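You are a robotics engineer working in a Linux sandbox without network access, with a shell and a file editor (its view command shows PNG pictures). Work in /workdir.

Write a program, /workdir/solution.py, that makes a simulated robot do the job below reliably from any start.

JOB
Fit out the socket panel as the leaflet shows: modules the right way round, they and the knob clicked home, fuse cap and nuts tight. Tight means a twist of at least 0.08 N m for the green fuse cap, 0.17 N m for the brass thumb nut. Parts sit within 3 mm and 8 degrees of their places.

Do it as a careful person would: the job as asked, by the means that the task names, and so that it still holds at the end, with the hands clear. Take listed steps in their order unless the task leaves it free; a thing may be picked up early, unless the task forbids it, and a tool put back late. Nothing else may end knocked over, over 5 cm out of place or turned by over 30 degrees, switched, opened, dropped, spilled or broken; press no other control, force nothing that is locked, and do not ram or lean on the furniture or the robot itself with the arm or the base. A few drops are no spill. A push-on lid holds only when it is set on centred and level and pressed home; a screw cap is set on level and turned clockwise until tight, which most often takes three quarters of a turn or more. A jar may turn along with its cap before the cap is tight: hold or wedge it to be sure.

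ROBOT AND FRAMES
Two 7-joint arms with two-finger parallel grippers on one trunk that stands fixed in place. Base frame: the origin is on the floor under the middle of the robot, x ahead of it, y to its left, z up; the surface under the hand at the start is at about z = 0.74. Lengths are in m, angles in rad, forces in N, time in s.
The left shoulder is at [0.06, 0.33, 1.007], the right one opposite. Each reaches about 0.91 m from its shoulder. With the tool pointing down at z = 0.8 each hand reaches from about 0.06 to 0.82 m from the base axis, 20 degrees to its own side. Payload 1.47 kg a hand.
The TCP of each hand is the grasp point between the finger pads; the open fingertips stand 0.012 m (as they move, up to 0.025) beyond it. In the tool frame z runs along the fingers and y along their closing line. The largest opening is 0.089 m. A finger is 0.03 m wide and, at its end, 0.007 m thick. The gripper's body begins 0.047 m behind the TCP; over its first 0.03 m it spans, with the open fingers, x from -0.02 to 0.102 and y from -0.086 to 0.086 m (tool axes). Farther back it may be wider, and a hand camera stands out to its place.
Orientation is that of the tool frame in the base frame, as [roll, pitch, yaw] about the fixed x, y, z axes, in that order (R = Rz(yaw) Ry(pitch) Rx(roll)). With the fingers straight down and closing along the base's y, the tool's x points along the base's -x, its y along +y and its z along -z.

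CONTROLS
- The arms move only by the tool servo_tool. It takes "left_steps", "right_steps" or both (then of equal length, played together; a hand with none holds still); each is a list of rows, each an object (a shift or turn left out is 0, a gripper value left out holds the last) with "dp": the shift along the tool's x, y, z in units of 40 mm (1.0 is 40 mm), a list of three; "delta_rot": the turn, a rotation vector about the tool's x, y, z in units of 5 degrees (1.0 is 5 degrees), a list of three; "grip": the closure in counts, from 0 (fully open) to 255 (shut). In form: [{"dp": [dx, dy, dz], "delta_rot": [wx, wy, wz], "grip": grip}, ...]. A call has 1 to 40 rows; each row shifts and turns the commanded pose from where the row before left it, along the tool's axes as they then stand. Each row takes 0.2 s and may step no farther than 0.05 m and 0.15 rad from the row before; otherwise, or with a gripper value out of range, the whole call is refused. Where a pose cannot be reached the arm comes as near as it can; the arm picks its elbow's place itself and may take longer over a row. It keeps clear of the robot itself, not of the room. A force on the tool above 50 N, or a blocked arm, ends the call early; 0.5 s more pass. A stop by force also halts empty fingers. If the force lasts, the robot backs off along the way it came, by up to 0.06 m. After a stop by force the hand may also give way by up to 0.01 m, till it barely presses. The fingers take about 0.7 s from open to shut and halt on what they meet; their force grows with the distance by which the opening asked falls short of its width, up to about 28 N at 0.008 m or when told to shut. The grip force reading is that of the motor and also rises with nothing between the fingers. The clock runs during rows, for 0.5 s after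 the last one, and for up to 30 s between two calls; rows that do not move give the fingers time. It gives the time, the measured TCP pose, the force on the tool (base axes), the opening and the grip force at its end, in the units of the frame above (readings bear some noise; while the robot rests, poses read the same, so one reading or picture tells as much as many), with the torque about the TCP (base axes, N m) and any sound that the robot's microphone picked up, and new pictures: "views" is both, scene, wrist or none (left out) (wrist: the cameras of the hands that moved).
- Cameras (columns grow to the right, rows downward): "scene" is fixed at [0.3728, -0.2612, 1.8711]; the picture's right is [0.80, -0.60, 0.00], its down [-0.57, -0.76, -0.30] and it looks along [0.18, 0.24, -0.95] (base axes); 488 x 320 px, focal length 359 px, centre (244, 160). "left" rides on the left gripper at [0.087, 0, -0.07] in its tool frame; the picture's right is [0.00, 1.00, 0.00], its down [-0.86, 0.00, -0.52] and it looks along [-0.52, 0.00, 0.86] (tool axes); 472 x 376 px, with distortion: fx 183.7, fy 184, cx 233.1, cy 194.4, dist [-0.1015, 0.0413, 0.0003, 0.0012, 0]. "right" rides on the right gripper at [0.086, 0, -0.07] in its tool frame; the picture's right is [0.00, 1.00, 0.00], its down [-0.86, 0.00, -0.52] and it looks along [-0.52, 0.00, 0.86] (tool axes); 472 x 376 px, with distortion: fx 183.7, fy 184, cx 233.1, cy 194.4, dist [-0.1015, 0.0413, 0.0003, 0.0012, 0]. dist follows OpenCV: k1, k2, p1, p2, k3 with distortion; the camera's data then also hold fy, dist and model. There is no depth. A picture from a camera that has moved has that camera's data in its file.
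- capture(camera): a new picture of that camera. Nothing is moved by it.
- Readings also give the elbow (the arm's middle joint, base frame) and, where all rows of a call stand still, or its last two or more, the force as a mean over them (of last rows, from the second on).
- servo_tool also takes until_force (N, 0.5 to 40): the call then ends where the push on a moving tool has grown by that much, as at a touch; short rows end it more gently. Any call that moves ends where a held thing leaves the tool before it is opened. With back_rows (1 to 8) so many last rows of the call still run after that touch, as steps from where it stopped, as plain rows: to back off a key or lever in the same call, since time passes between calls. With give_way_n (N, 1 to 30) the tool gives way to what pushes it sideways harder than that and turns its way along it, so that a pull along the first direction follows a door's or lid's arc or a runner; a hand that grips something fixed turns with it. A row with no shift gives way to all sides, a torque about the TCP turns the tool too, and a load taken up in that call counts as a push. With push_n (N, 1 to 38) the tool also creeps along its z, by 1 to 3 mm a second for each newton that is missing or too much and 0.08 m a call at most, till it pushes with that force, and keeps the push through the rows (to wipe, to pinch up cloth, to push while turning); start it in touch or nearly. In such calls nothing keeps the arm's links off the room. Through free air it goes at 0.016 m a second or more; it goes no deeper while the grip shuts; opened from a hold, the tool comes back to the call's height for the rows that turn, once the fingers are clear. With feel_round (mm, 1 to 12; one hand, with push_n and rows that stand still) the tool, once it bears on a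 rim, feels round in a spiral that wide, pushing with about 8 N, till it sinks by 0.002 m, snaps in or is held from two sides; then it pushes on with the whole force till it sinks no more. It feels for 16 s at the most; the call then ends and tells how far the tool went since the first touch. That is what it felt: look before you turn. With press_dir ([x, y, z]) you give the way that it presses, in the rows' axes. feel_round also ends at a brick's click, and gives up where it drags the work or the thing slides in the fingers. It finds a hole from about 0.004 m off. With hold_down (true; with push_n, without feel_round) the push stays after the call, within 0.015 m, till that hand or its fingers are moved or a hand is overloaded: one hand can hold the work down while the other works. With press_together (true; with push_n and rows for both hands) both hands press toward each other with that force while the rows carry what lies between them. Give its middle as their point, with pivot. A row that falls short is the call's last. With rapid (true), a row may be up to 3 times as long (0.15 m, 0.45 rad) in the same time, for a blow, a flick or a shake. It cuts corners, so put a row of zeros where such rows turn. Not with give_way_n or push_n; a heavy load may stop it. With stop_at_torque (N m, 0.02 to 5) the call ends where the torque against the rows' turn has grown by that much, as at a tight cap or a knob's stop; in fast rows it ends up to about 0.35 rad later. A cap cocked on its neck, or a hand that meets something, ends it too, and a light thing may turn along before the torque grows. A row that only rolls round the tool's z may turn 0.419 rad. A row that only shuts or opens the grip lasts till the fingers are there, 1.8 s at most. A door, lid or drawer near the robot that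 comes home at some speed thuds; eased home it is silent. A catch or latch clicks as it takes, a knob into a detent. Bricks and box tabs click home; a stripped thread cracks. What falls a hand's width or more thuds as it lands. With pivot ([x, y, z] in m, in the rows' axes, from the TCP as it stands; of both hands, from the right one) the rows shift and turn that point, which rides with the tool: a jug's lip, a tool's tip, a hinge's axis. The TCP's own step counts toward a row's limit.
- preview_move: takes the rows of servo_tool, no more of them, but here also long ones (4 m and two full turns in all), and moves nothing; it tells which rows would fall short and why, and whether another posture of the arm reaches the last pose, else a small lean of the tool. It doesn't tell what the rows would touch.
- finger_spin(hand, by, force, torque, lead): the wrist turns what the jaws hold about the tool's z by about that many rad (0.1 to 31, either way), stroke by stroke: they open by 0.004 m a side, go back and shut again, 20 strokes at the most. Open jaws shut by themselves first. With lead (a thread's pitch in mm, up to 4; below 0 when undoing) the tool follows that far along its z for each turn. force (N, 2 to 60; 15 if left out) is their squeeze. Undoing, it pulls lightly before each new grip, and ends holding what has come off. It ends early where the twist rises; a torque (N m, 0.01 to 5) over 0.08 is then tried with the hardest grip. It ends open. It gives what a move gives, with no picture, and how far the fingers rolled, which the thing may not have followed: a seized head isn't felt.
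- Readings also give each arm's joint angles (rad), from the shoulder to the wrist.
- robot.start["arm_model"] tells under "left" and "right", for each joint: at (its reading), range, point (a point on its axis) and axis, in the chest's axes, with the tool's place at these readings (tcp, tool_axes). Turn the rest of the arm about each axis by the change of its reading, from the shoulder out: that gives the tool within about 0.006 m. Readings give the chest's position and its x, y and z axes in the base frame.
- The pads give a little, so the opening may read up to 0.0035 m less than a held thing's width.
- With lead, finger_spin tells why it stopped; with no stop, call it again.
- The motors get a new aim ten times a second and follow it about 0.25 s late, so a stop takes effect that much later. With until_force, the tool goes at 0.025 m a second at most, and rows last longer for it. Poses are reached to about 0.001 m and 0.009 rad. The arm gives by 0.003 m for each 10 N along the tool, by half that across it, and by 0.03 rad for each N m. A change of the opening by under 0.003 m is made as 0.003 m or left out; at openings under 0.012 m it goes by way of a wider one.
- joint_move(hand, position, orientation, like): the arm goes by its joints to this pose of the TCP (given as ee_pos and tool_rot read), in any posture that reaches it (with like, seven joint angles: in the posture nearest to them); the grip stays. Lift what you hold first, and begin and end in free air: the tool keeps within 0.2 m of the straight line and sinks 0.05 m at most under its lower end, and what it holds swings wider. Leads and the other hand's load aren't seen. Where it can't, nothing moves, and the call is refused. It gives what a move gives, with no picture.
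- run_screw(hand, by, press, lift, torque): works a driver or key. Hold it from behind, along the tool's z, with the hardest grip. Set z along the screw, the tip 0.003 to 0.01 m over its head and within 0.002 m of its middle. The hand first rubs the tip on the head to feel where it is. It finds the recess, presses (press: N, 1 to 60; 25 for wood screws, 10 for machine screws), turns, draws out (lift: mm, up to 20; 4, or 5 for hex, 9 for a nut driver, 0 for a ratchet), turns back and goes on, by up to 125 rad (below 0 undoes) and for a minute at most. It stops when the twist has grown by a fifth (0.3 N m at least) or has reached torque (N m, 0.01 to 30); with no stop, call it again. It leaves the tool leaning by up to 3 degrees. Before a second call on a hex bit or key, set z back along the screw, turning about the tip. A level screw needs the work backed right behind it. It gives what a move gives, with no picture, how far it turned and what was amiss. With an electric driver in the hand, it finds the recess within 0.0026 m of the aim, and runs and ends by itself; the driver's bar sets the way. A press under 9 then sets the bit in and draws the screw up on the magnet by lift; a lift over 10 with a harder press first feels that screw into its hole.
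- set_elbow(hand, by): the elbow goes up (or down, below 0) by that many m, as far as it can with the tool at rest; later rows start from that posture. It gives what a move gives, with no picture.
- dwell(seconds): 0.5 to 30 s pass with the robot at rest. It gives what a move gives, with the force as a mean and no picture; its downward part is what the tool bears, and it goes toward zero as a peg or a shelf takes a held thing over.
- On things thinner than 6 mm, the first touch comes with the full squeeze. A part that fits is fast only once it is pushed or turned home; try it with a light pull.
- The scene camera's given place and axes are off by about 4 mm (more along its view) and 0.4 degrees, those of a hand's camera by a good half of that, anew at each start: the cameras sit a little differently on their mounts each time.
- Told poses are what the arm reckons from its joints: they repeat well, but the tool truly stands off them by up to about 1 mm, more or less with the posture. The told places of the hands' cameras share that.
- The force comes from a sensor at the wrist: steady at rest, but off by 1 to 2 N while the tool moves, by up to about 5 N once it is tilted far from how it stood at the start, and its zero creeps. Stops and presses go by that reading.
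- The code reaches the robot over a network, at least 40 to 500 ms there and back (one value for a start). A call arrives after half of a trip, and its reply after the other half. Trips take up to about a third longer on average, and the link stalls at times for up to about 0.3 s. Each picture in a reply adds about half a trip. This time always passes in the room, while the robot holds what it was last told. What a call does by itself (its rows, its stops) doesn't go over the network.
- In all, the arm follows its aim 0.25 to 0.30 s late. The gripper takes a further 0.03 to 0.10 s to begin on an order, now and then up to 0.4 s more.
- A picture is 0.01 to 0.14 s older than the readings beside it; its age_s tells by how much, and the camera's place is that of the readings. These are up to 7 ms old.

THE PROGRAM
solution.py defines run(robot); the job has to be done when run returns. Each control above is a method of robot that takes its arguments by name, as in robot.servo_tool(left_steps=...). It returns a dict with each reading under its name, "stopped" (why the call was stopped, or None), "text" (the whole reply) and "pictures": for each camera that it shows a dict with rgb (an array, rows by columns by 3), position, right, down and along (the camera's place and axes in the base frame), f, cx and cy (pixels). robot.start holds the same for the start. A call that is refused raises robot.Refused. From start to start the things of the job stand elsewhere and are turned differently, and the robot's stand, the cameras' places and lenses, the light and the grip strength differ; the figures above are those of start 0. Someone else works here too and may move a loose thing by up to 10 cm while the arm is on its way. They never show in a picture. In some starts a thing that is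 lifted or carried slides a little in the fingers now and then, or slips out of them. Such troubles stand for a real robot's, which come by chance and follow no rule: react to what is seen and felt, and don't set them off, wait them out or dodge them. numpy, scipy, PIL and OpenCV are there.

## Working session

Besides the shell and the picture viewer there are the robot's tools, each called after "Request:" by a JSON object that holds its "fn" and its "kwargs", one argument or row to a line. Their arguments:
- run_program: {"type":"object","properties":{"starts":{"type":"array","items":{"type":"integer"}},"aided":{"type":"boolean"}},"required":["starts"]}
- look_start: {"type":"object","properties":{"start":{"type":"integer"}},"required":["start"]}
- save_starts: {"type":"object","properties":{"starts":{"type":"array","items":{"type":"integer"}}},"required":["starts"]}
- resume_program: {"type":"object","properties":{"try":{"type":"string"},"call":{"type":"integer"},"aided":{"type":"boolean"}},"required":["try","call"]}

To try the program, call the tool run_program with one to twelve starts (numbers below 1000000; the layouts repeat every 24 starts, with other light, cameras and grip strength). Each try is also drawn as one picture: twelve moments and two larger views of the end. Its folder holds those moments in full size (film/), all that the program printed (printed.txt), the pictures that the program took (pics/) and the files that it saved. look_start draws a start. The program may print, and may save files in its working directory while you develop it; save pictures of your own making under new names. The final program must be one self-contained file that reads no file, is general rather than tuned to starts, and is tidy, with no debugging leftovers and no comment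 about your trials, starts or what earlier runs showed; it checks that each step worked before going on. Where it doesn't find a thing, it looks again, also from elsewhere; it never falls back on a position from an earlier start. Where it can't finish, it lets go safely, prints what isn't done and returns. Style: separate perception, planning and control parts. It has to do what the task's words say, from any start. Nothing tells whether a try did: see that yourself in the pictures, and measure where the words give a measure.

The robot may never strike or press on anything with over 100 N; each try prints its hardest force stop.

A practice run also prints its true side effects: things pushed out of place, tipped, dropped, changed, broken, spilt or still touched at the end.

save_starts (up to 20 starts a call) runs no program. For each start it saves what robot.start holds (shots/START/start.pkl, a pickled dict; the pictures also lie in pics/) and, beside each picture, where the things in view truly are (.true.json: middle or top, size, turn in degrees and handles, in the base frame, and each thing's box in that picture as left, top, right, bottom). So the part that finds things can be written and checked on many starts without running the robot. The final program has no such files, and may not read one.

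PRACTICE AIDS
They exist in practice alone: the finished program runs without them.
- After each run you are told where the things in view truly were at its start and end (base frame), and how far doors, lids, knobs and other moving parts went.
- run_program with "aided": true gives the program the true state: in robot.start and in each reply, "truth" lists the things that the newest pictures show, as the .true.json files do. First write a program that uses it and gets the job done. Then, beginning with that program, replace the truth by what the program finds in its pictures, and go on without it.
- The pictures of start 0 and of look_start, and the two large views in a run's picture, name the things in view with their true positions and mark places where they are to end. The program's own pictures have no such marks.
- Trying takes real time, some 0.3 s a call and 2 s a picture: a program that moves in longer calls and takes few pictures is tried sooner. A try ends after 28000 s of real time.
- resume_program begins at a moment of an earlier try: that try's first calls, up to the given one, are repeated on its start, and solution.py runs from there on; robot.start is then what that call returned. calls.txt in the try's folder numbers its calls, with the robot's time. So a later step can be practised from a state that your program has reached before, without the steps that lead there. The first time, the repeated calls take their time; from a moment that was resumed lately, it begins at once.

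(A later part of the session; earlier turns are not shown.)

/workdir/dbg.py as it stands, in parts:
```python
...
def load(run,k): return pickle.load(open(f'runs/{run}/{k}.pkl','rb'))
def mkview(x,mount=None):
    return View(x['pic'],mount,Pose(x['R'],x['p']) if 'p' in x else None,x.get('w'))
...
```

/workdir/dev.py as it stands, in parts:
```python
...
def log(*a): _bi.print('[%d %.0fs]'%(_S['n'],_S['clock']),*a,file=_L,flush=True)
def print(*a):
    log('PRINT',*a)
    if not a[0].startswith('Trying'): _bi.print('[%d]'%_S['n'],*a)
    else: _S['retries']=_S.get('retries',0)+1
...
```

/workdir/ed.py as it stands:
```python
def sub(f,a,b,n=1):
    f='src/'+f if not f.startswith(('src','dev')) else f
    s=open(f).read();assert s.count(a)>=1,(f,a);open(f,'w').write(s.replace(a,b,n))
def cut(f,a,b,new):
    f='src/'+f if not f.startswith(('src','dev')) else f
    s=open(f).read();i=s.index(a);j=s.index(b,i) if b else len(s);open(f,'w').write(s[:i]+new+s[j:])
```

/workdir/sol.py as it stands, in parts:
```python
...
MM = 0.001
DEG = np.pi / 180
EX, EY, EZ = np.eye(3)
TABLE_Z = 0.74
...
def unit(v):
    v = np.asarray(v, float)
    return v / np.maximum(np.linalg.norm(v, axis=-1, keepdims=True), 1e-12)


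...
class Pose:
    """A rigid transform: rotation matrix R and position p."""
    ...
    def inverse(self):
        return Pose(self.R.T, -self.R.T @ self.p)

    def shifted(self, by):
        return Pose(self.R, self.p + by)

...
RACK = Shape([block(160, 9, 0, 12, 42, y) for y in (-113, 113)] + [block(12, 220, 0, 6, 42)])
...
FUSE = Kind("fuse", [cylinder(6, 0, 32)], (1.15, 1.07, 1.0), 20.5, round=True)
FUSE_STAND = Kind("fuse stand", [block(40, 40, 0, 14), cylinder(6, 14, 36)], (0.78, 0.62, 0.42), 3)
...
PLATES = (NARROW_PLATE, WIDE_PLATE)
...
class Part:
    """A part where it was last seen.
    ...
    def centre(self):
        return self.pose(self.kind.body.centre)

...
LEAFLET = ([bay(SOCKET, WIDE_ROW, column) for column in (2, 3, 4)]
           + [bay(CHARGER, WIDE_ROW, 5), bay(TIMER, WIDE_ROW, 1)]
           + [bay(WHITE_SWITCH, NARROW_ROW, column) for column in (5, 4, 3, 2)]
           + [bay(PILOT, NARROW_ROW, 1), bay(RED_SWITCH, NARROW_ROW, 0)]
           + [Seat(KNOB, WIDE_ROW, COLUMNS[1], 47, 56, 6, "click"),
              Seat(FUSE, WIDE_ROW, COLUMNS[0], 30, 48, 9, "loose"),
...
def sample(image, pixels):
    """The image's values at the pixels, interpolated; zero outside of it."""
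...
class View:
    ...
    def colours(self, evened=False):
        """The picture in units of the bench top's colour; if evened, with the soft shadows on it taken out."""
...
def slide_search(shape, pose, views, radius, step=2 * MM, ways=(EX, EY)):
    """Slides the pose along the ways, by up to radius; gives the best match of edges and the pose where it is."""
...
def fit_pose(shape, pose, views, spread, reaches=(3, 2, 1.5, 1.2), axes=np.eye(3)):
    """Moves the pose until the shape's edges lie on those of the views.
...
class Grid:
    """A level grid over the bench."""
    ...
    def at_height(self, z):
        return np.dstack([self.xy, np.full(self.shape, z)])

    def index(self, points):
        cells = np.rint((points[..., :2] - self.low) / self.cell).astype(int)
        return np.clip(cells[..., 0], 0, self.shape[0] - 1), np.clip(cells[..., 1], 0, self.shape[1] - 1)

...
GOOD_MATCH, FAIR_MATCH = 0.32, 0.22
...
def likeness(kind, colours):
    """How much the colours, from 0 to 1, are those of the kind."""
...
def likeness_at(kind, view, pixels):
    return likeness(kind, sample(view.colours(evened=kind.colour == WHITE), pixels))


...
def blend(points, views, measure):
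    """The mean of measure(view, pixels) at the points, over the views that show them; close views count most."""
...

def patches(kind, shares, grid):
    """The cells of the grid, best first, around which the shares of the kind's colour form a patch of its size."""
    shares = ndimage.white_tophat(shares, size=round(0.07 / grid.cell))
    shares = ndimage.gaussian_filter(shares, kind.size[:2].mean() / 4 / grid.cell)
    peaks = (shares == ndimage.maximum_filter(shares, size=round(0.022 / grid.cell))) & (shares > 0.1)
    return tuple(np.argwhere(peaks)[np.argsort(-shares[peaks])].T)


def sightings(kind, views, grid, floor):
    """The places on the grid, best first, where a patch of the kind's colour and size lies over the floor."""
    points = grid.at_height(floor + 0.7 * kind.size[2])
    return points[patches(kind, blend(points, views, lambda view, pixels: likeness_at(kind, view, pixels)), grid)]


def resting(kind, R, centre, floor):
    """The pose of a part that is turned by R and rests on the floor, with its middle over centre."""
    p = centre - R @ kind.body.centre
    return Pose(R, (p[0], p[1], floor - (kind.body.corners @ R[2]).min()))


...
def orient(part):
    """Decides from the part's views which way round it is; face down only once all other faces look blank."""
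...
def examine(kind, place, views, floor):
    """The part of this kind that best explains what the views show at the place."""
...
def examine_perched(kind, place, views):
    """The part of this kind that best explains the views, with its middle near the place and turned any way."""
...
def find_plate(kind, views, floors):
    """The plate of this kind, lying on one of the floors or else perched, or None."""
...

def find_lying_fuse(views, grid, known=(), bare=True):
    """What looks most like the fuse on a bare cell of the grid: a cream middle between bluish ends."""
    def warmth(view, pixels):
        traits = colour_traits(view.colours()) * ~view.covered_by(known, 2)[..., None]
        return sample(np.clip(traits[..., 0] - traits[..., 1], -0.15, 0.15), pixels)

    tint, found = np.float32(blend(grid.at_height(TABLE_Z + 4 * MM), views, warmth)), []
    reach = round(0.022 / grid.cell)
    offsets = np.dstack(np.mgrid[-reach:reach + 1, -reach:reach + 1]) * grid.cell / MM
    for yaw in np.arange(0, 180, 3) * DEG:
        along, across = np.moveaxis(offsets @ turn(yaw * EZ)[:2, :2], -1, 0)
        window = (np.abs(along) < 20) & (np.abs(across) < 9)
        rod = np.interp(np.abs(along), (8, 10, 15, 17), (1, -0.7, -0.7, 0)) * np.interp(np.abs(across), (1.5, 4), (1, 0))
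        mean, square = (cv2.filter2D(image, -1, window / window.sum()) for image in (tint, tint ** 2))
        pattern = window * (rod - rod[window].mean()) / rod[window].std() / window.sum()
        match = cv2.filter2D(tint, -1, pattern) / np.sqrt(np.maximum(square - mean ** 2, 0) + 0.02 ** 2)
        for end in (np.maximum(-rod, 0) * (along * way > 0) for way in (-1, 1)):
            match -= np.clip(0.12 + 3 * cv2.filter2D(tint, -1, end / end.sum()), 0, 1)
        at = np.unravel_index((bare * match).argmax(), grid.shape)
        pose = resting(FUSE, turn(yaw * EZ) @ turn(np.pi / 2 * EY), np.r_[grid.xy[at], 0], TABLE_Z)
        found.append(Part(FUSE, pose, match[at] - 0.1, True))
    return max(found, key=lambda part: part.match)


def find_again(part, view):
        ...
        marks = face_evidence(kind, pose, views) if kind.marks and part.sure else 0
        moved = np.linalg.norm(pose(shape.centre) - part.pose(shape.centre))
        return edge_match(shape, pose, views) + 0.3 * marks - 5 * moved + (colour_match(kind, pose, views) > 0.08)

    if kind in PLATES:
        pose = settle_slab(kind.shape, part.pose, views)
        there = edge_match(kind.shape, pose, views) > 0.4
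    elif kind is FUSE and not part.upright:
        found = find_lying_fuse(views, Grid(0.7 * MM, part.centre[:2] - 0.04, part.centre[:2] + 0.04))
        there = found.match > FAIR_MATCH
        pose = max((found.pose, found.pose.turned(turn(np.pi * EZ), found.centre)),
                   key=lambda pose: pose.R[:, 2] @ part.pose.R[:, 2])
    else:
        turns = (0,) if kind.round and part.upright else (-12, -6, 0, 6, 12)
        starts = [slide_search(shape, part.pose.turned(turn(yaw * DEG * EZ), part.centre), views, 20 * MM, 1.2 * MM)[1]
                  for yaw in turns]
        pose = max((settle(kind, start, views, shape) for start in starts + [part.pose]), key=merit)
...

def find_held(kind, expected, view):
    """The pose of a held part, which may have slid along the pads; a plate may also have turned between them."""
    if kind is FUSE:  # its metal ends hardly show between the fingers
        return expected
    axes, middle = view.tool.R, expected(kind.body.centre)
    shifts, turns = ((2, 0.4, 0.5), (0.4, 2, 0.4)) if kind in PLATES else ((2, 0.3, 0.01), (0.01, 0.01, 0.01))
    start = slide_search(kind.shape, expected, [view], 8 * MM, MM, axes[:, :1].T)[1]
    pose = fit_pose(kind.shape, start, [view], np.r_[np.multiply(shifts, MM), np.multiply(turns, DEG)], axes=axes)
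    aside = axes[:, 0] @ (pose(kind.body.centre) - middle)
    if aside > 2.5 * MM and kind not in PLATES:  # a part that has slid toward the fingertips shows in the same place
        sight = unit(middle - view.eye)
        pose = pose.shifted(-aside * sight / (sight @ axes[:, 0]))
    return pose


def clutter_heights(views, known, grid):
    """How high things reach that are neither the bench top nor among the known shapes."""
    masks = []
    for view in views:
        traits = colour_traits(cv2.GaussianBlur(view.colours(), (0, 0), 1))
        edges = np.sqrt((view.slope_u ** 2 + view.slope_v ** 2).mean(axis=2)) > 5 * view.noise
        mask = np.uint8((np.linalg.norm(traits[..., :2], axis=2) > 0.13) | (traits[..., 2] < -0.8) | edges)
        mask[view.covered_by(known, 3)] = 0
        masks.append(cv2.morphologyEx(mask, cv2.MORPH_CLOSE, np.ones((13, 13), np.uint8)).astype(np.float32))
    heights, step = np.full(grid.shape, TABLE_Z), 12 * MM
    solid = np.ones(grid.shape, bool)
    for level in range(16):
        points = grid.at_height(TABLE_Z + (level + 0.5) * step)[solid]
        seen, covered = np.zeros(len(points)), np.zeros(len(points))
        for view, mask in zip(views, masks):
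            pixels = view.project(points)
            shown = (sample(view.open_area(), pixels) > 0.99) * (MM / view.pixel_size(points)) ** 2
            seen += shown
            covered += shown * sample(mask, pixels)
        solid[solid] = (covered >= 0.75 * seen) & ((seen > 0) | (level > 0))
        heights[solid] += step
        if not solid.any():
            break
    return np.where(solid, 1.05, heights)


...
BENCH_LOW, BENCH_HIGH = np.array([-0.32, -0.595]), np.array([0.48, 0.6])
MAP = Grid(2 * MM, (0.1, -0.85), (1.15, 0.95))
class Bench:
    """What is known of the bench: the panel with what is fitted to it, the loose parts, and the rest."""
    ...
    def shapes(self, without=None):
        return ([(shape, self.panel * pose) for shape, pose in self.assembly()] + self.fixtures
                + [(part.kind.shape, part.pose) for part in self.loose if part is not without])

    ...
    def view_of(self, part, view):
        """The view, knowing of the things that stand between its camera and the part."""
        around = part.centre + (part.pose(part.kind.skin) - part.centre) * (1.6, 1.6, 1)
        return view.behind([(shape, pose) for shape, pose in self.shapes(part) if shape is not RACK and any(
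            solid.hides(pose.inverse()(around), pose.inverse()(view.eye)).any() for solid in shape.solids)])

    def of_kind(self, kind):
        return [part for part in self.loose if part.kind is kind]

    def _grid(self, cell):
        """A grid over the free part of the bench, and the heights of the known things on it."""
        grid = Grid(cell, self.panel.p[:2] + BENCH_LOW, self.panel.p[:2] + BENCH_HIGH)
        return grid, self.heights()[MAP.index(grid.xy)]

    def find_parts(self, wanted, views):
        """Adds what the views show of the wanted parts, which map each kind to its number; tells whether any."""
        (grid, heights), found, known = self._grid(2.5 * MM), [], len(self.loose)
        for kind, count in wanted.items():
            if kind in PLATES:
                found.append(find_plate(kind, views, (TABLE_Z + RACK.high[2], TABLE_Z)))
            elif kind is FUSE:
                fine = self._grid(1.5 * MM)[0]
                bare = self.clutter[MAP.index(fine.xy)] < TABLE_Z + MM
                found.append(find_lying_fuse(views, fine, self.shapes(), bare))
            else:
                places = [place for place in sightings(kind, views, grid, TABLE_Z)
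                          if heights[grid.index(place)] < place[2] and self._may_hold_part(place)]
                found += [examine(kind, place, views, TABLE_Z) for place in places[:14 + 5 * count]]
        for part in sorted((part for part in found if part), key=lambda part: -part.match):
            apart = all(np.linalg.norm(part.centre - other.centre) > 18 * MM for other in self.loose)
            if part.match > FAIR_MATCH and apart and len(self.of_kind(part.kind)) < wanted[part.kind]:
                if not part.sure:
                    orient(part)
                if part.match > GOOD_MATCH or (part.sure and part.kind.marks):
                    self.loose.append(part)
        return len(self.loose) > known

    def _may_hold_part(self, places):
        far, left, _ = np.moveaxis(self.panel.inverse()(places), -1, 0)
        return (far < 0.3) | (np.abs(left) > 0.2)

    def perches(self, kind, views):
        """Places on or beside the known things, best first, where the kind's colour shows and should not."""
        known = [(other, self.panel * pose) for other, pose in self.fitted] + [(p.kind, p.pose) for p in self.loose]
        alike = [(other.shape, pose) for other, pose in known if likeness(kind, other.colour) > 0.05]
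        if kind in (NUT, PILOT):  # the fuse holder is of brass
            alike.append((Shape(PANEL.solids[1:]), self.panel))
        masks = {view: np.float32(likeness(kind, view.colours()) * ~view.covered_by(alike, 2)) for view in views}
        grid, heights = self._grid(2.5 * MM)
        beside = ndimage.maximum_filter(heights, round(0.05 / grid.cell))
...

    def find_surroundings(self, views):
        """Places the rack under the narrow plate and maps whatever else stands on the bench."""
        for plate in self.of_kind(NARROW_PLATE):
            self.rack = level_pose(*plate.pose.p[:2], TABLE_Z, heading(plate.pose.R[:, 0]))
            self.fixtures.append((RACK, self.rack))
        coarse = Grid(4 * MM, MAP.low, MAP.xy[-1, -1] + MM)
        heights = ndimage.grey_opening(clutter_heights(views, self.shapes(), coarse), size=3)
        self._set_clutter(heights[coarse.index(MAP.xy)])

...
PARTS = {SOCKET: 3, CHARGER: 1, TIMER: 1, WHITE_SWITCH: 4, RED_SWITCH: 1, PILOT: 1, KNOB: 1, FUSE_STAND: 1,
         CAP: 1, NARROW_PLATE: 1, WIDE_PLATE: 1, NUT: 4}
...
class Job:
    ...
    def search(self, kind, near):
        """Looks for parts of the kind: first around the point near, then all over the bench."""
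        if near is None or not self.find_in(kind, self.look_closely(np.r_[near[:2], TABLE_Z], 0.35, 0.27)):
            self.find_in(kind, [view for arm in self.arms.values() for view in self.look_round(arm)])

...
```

View /workdir/v/a.png

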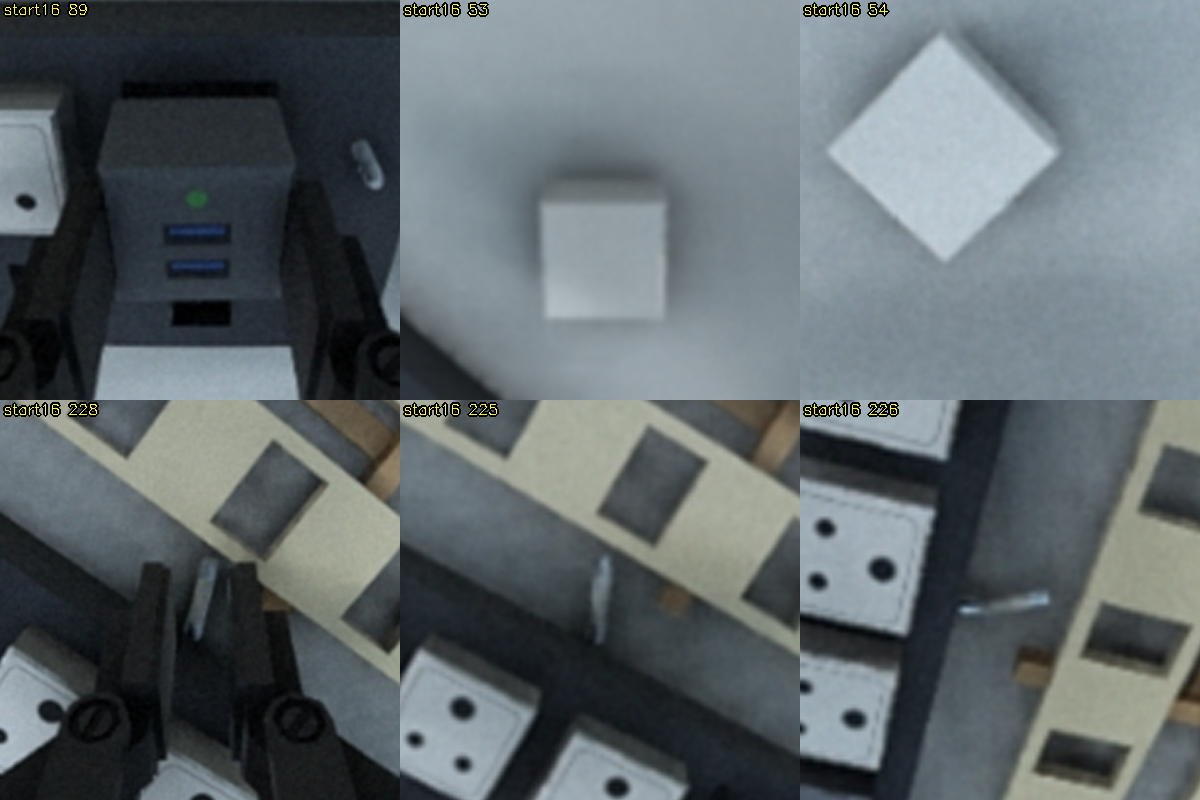

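```bash
cd /workdir
cat > st.py <<'E'
from dbg import *
import sol,glob,io,zlib,re
G=vars(sol);NAMED={k:v for k,v in G.items() if isinstance(v,(Kind,Shape))};NAMED.update({'seat%d'%i:s for i,s in enumerate(LEAFLET)});NAMED['standbody']=FUSE_STAND.body
KINDS={k.name:k for k in list(PARTS)+[FUSE]}
class U(pickle.Unpickler):
    def persistent_load(s,k): return None if k in('robot','view') else G[k[6:]] if k.startswith('class:') else NAMED[k]
def job_at(run,call):
    fs=sorted(glob.glob(f'runs/{run}/state*.bin'),key=lambda f:int(f.split('_')[-1][:-4]));f=[f for f in fs if int(f.split('_')[-1][:-4])<=call][-1]
    return U(io.BytesIO(zlib.decompress(open(f,'rb').read()))).load()
def bench_at(run,call,x):
    b=job_at(run,call).bench;b.loose=[Part(KINDS[n],Pose(R,p),sure=True) for n,R,p in x['loose']];return b
def drops(run):
    L=open(f'runs/{run}/log.txt').read().split('\n')
    for i,l in enumerate(L):
        m=re.search(r'^\[(\d+) .*DROPPED (.*) at \[(.*)\]',l)
        if m:
            ids=[int(re.search(r' view (\d+)',q).group(1)) for q in L[i:i+60] if ' view ' in q][:3]
            X=[load(run,'v%03d'%k) for k in ids];b=bench_at(run,int(m.group(1)),X[0])
            yield int(m.group(1)),KINDS[m.group(2)],b,b.panel(np.array(m.group(3).split(),float)*MM),[mkview(x,x['mount']) for x in X],X[-1]['truth'],ids
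def terr(part,truth):
    c=part.pose(part.kind.shape.centre);t=min(truth,key=lambda t:np.linalg.norm(t['centre']-c));return '%s %s tilt%d'%(t['name'][:12],((c-t['centre'])*1000).round(),t['tilt'])
E
cat > e.py <<'E'
from ed import *
cut('27_parts.py','def patches(','def resting(','''def sightings(kind, views, grid, floor):
    """The places on the grid, best first, where a patch of the kind's colour and size lies over the floor."""
    points = grid.at_height(floor + 0.7 * kind.size[2])
    shares = blend(points, views, lambda view, pixels: likeness_at(kind, view, pixels))
    patches = ndimage.white_tophat(shares, size=round(0.07 / grid.cell))
    patches = ndimage.gaussian_filter(patches, kind.size[:2].mean() / 4 / grid.cell)
    peaks = (patches == ndimage.maximum_filter(patches, size=round(0.022 / grid.cell))) & (patches > 0.1)
    return points[peaks][np.argsort(-patches[peaks])]


''')
cut('29_bench.py','    def _grid(','    def find_surroundings(','''    def _grid(self, cell):
        """A grid over the free part of the bench, and the heights of the known things on it."""
        grid = Grid(cell, self.panel.p[:2] + BENCH_LOW, self.panel.p[:2] + BENCH_HIGH)
        return grid, self.heights()[MAP.index(grid.xy)]

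    def _is_new(self, part):
        known = [other.centre for other in self.loose if other.kind not in PLATES or part.kind in PLATES]
        known += [(self.panel * pose)(kind.body.centre) for kind, pose in self.fitted if kind is part.kind]
        return all(np.linalg.norm(part.centre - centre) > 18 * MM for centre in known)

    def find_parts(self, wanted, views, within=lambda place: True):
        """Adds what the views show of the wanted parts, which map each kind to its number; tells whether any."""
        (grid, heights), found, known = self._grid(2.5 * MM), [], len(self.loose)
        for kind, count in wanted.items():
            if kind in PLATES:
                found.append(find_plate(kind, views, (TABLE_Z + RACK.high[2], TABLE_Z)))
            elif kind is FUSE:
                fine = self._grid(1.5 * MM)[0]
                bare = (self.clutter[MAP.index(fine.xy)] < TABLE_Z + MM) & within(fine.xy)
                found.append(find_lying_fuse(views, fine, self.shapes(), bare))
            else:
                places = [place for place in sightings(kind, views, grid, TABLE_Z)
                          if heights[grid.index(place)] < place[2] and self._may_hold_part(place) and within(place[:2])]
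                found += [examine(kind, place, views, TABLE_Z) for place in places[:14 + 5 * count]]
        for part in sorted((part for part in found if part), key=lambda part: -part.match):
            if part.match > FAIR_MATCH and self._is_new(part) and len(self.of_kind(part.kind)) < wanted[part.kind]:
                if not part.sure:
                    orient(part)
                if part.match > GOOD_MATCH or (part.sure and part.kind.marks):
                    self.loose.append(part)
        return len(self.loose) > known

    def _may_hold_part(self, place):
        far, left, _ = self.panel.inverse()(place)
        return far < 0.3 or abs(left) > 0.2

    def perches(self, kind, views, near):
        """Parts of the kind as they seem to lie on or beside the known things about the point near, best first."""
        grid, heights = self._grid(2 * MM)
        beside = ndimage.maximum_filter(heights, round(0.05 / grid.cell))
        tiles = (np.indices(grid.shape) % 6 == 0).all(axis=0) & (beside > TABLE_Z + MM) & (beside < 1)
        floors = heights, ndimage.maximum_filter(heights, round(kind.size.min() / grid.cell))
        places = np.unique(np.vstack([np.dstack([grid.xy, floor])[tiles] for floor in floors]), axis=0)
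        masks = {view: cv2.GaussianBlur(np.float32(likeness(kind, view.colours())), (0, 0), 2) for view in views}
        shares = blend(places + 0.7 * kind.size.min() * EZ, views, lambda view, pixels: sample(masks[view], pixels))
        ranks = np.minimum(shares, 0.3) - 1.5 * np.linalg.norm((places - near)[:, :2], axis=1)
        places = [places[k] for k in np.argsort(-ranks) if shares[k] > 0.08][:60]
        found = [examine(kind, place + 0.5 * kind.size.min() * EZ, views, place[2]) for place in places]
        best = []
        for part in sorted((part for part in found if part), key=lambda part: -part.match):
            if self._is_new(part) and all(np.linalg.norm(part.centre - other.centre) > 0.025 for other in best):
                best.append(part)
        return best

    def find_perched(self, guess, views):
        """Adds the part that close views show perched about where the guess is; tells whether they do."""
        part = examine_perched(guess.kind, guess.centre, [self.view_of(guess, view) for view in views])
        if part.match > 0.28 and self._is_new(part):
            self.loose.append(part)
        return part in self.loose

''')
cut('27_parts.py','def find_held(','def clutter_heights(','''def find_held(kind, expected, view):
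    """The pose of a held part, which may have slid down between the pads; a plate may also have turned there."""
    if kind is FUSE:  # its metal ends hardly show between the fingers
        return expected
    axes, middle = view.tool.R, expected(kind.body.centre)
    shifts, turns = ((2, 0.4, 0.5), (0.4, 2, 0.4)) if kind in PLATES else ((2, 0.3, 0.01), (0.01, 0.01, 0.01))
    spread = np.r_[np.multiply(shifts, MM), np.multiply(turns, DEG)]
    tries = [(slid, *slide_search(kind.shape, expected.shifted(-slid * EZ), [view], 3 * MM, MM, axes[:, :1].T))
             for slid in np.arange(0, 13, 3) * MM]
    pose = fit_pose(kind.shape, max(tries, key=lambda t: t[1] - 8 * t[0])[2], [view], spread, axes=axes)
    if kind not in PLATES:  # one view does not tell a slide from a shift toward the camera, and a slide is likelier
        sight, moved = unit(middle - view.eye), pose(kind.body.centre) - middle
        slid, along = np.linalg.lstsq(np.c_[-EZ, sight], moved, rcond=None)[0]
        pose = pose.shifted(-along * sight) if slid > 1.5 * MM else pose
    return pose


''')
sub('27_parts.py','''Grid(0.7 * MM, part.centre[:2] - 0.04, part.centre[:2] + 0.04))''','''grid, (), np.linalg.norm(grid.xy - part.centre[:2], axis=2) < 0.012)''')
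sub('27_parts.py','''        found = find_lying_fuse(views, grid, ()''','''        grid = Grid(0.7 * MM, part.centre[:2] - 0.035, part.centre[:2] + 0.035)
        found = find_lying_fuse(views, grid, ()''')
sub('27_parts.py','grid, known=(), bare=True)','grid, known, bare)')
E
python e.py; ./build.sh; cat > tperch.py <<'E'
from st import *
import sys,time
for run in sys.argv[1:]:
  for call,kind,b,near,views,truth,ids in drops(run):
    if kind in PLATES: continue
    t=time.time();n=len(b.loose)
    r=b.find_parts({kind:9},views,lambda xy:np.linalg.norm(xy-near[:2],axis=-1)<.25)
    print(call,kind.name,ids,'BENCH',[('%.2f'%p.match,terr(p,truth)) for p in b.loose[n:]]);b.loose=b.loose[:n]
    print('      ',[('%.2f'%p.match,terr(p,truth)) for p in b.perches(kind,views,near)[:3]],'%.0fs'%(time.time()-t),flush=True)
E
python tperch.py 022_start16
```

```text
42 socket [13, 14, 15] BENCH [('0.66', 'white socket [1. 1. 0.] tilt90')]
       [('0.33', 'white socket [ 1. 12. 37.] tilt0'), ('0.30', 'white socket [-11.  11.  37.] tilt0'), ('0.22', 'white socket [16. -6.  0.] tilt90')] 7s
99 socket [22, 23, 24] BENCH []
       [('0.56', 'white socket [-0.  1.  0.] tilt0'), ('0.16', 'white switch [  -2. -129.   40.] tilt90'), ('0.15', 'white switch [  -3. -102.   40.] tilt90')] 5s
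196 socket [44, 45, 46] BENCH []
       [('0.22', 'white socket [ 1.  0. 32.] tilt0'), ('0.22', 'white socket [0. 1. 7.] tilt132'), ('0.21', 'blue timer m [-24.   8.  -5.] tilt0')] 6s
332 charger [69, 70, 71] BENCH []
       [('0.37', 'grey charger [ 1.  1. -0.] tilt0'), ('0.14', 'grey charger [  8. -41.  -0.] tilt0'), ('0.13', 'grey charger [-59. -20.   0.] tilt0')] 5s
482 timer [99, 100, 101] BENCH []
       [('0.24', 'blue timer m [3. 2. 2.] tilt42'), ('0.13', 'blue timer m [  2. -13.  18.] tilt42'), ('0.11', 'blue timer m [ 33. -12.  18.] tilt42')] 3s
593 white switch [120, 121, 122] BENCH []
       [('0.49', 'white switch [-0.  1.  0.] tilt0'), ('0.26', 'white switch [  8. -10.  22.] tilt90'), ('0.24', 'white socket [-5. -6. 27.] tilt0')] 7s
686 white switch [136, 137, 138] BENCH []
       [('0.57', 'white switch [-1.  0.  0.] tilt0'), ('0.28', 'white switch [  5. -21.  25.] tilt0'), ('0.27', 'white socket [ 0.  4. 27.] tilt0')] 7s
759 white switch [149, 150, 151] BENCH []
       [('0.43', 'white switch [-0. -0.  1.] tilt90'), ('0.20', 'white socket [ 8. -4. 27.] tilt0'), ('0.18', 'white socket [-10.  20.  33.] tilt0')] 7s
910 white switch [179, 180, 181] BENCH [('0.55', 'white switch [ 2.  1. -0.] tilt90')]
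       [('0.37', 'white socket [-2. -4. 27.] tilt0'), ('0.29', 'white socket [ -4. -22.  27.] tilt0'), ('0.24', 'white socket [ 2. -7. 27.] tilt0')] 7s
1024 red switch [197, 198, 199] BENCH []
       [('0.46', 'red switch m [1. 4. 0.] tilt90')] 1s
1116 timer knob [213, 214, 215] BENCH [('0.63', 'black timer  [-0.  1. -0.] tilt0')]
       [('0.27', 'white switch [29.  1. 11.] tilt0'), ('0.24', 'white switch [-27.   4.  11.] tilt0'), ('0.22', 'white switch [-22.   0.  11.] tilt0')] 3s
1156 fuse [219, 220, 221] BENCH []
       [('0.33', 'white cartri [ 24. -55.  20.] tilt90'), ('0.32', 'white socket [20. -4. 19.] tilt0'), ('0.32', 'narrow cover [-19. -22.   7.] tilt0')] 7s
1410 fuse cap [294, 295, 296] BENCH [('0.41', 'green fuse c [-0. -0.  0.] tilt90')]
       [('0.41', 'green fuse c [-0. -0.  0.] tilt90'), ('0.09', 'green fuse c [-51. -18.  30.] tilt90'), ('0.07', 'black timer  [-2. 68.  4.] tilt0')] 1s
1854 thumb nut [403, 404, 405] BENCH [('0.34', 'grey charger [ 91. -49. -24.] tilt0')]
       [('0.26', 'grey charger [ 125. -135.  -11.] tilt0'), ('0.22', 'grey charger [ 238. -103.  -18.] tilt0'), ('0.18', 'amber pilot  [-3. -0. 11.] tilt2')] 1s
1920 thumb nut [409, 410, 411] BENCH []
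       [('0.45', 'black timer  [ 3. -0. 14.] tilt0'), ('0.23', 'grey charger [ 237. -101.  -18.] tilt0'), ('0.17', 'white switch [-24. -92. -24.] tilt0')] 2s
```

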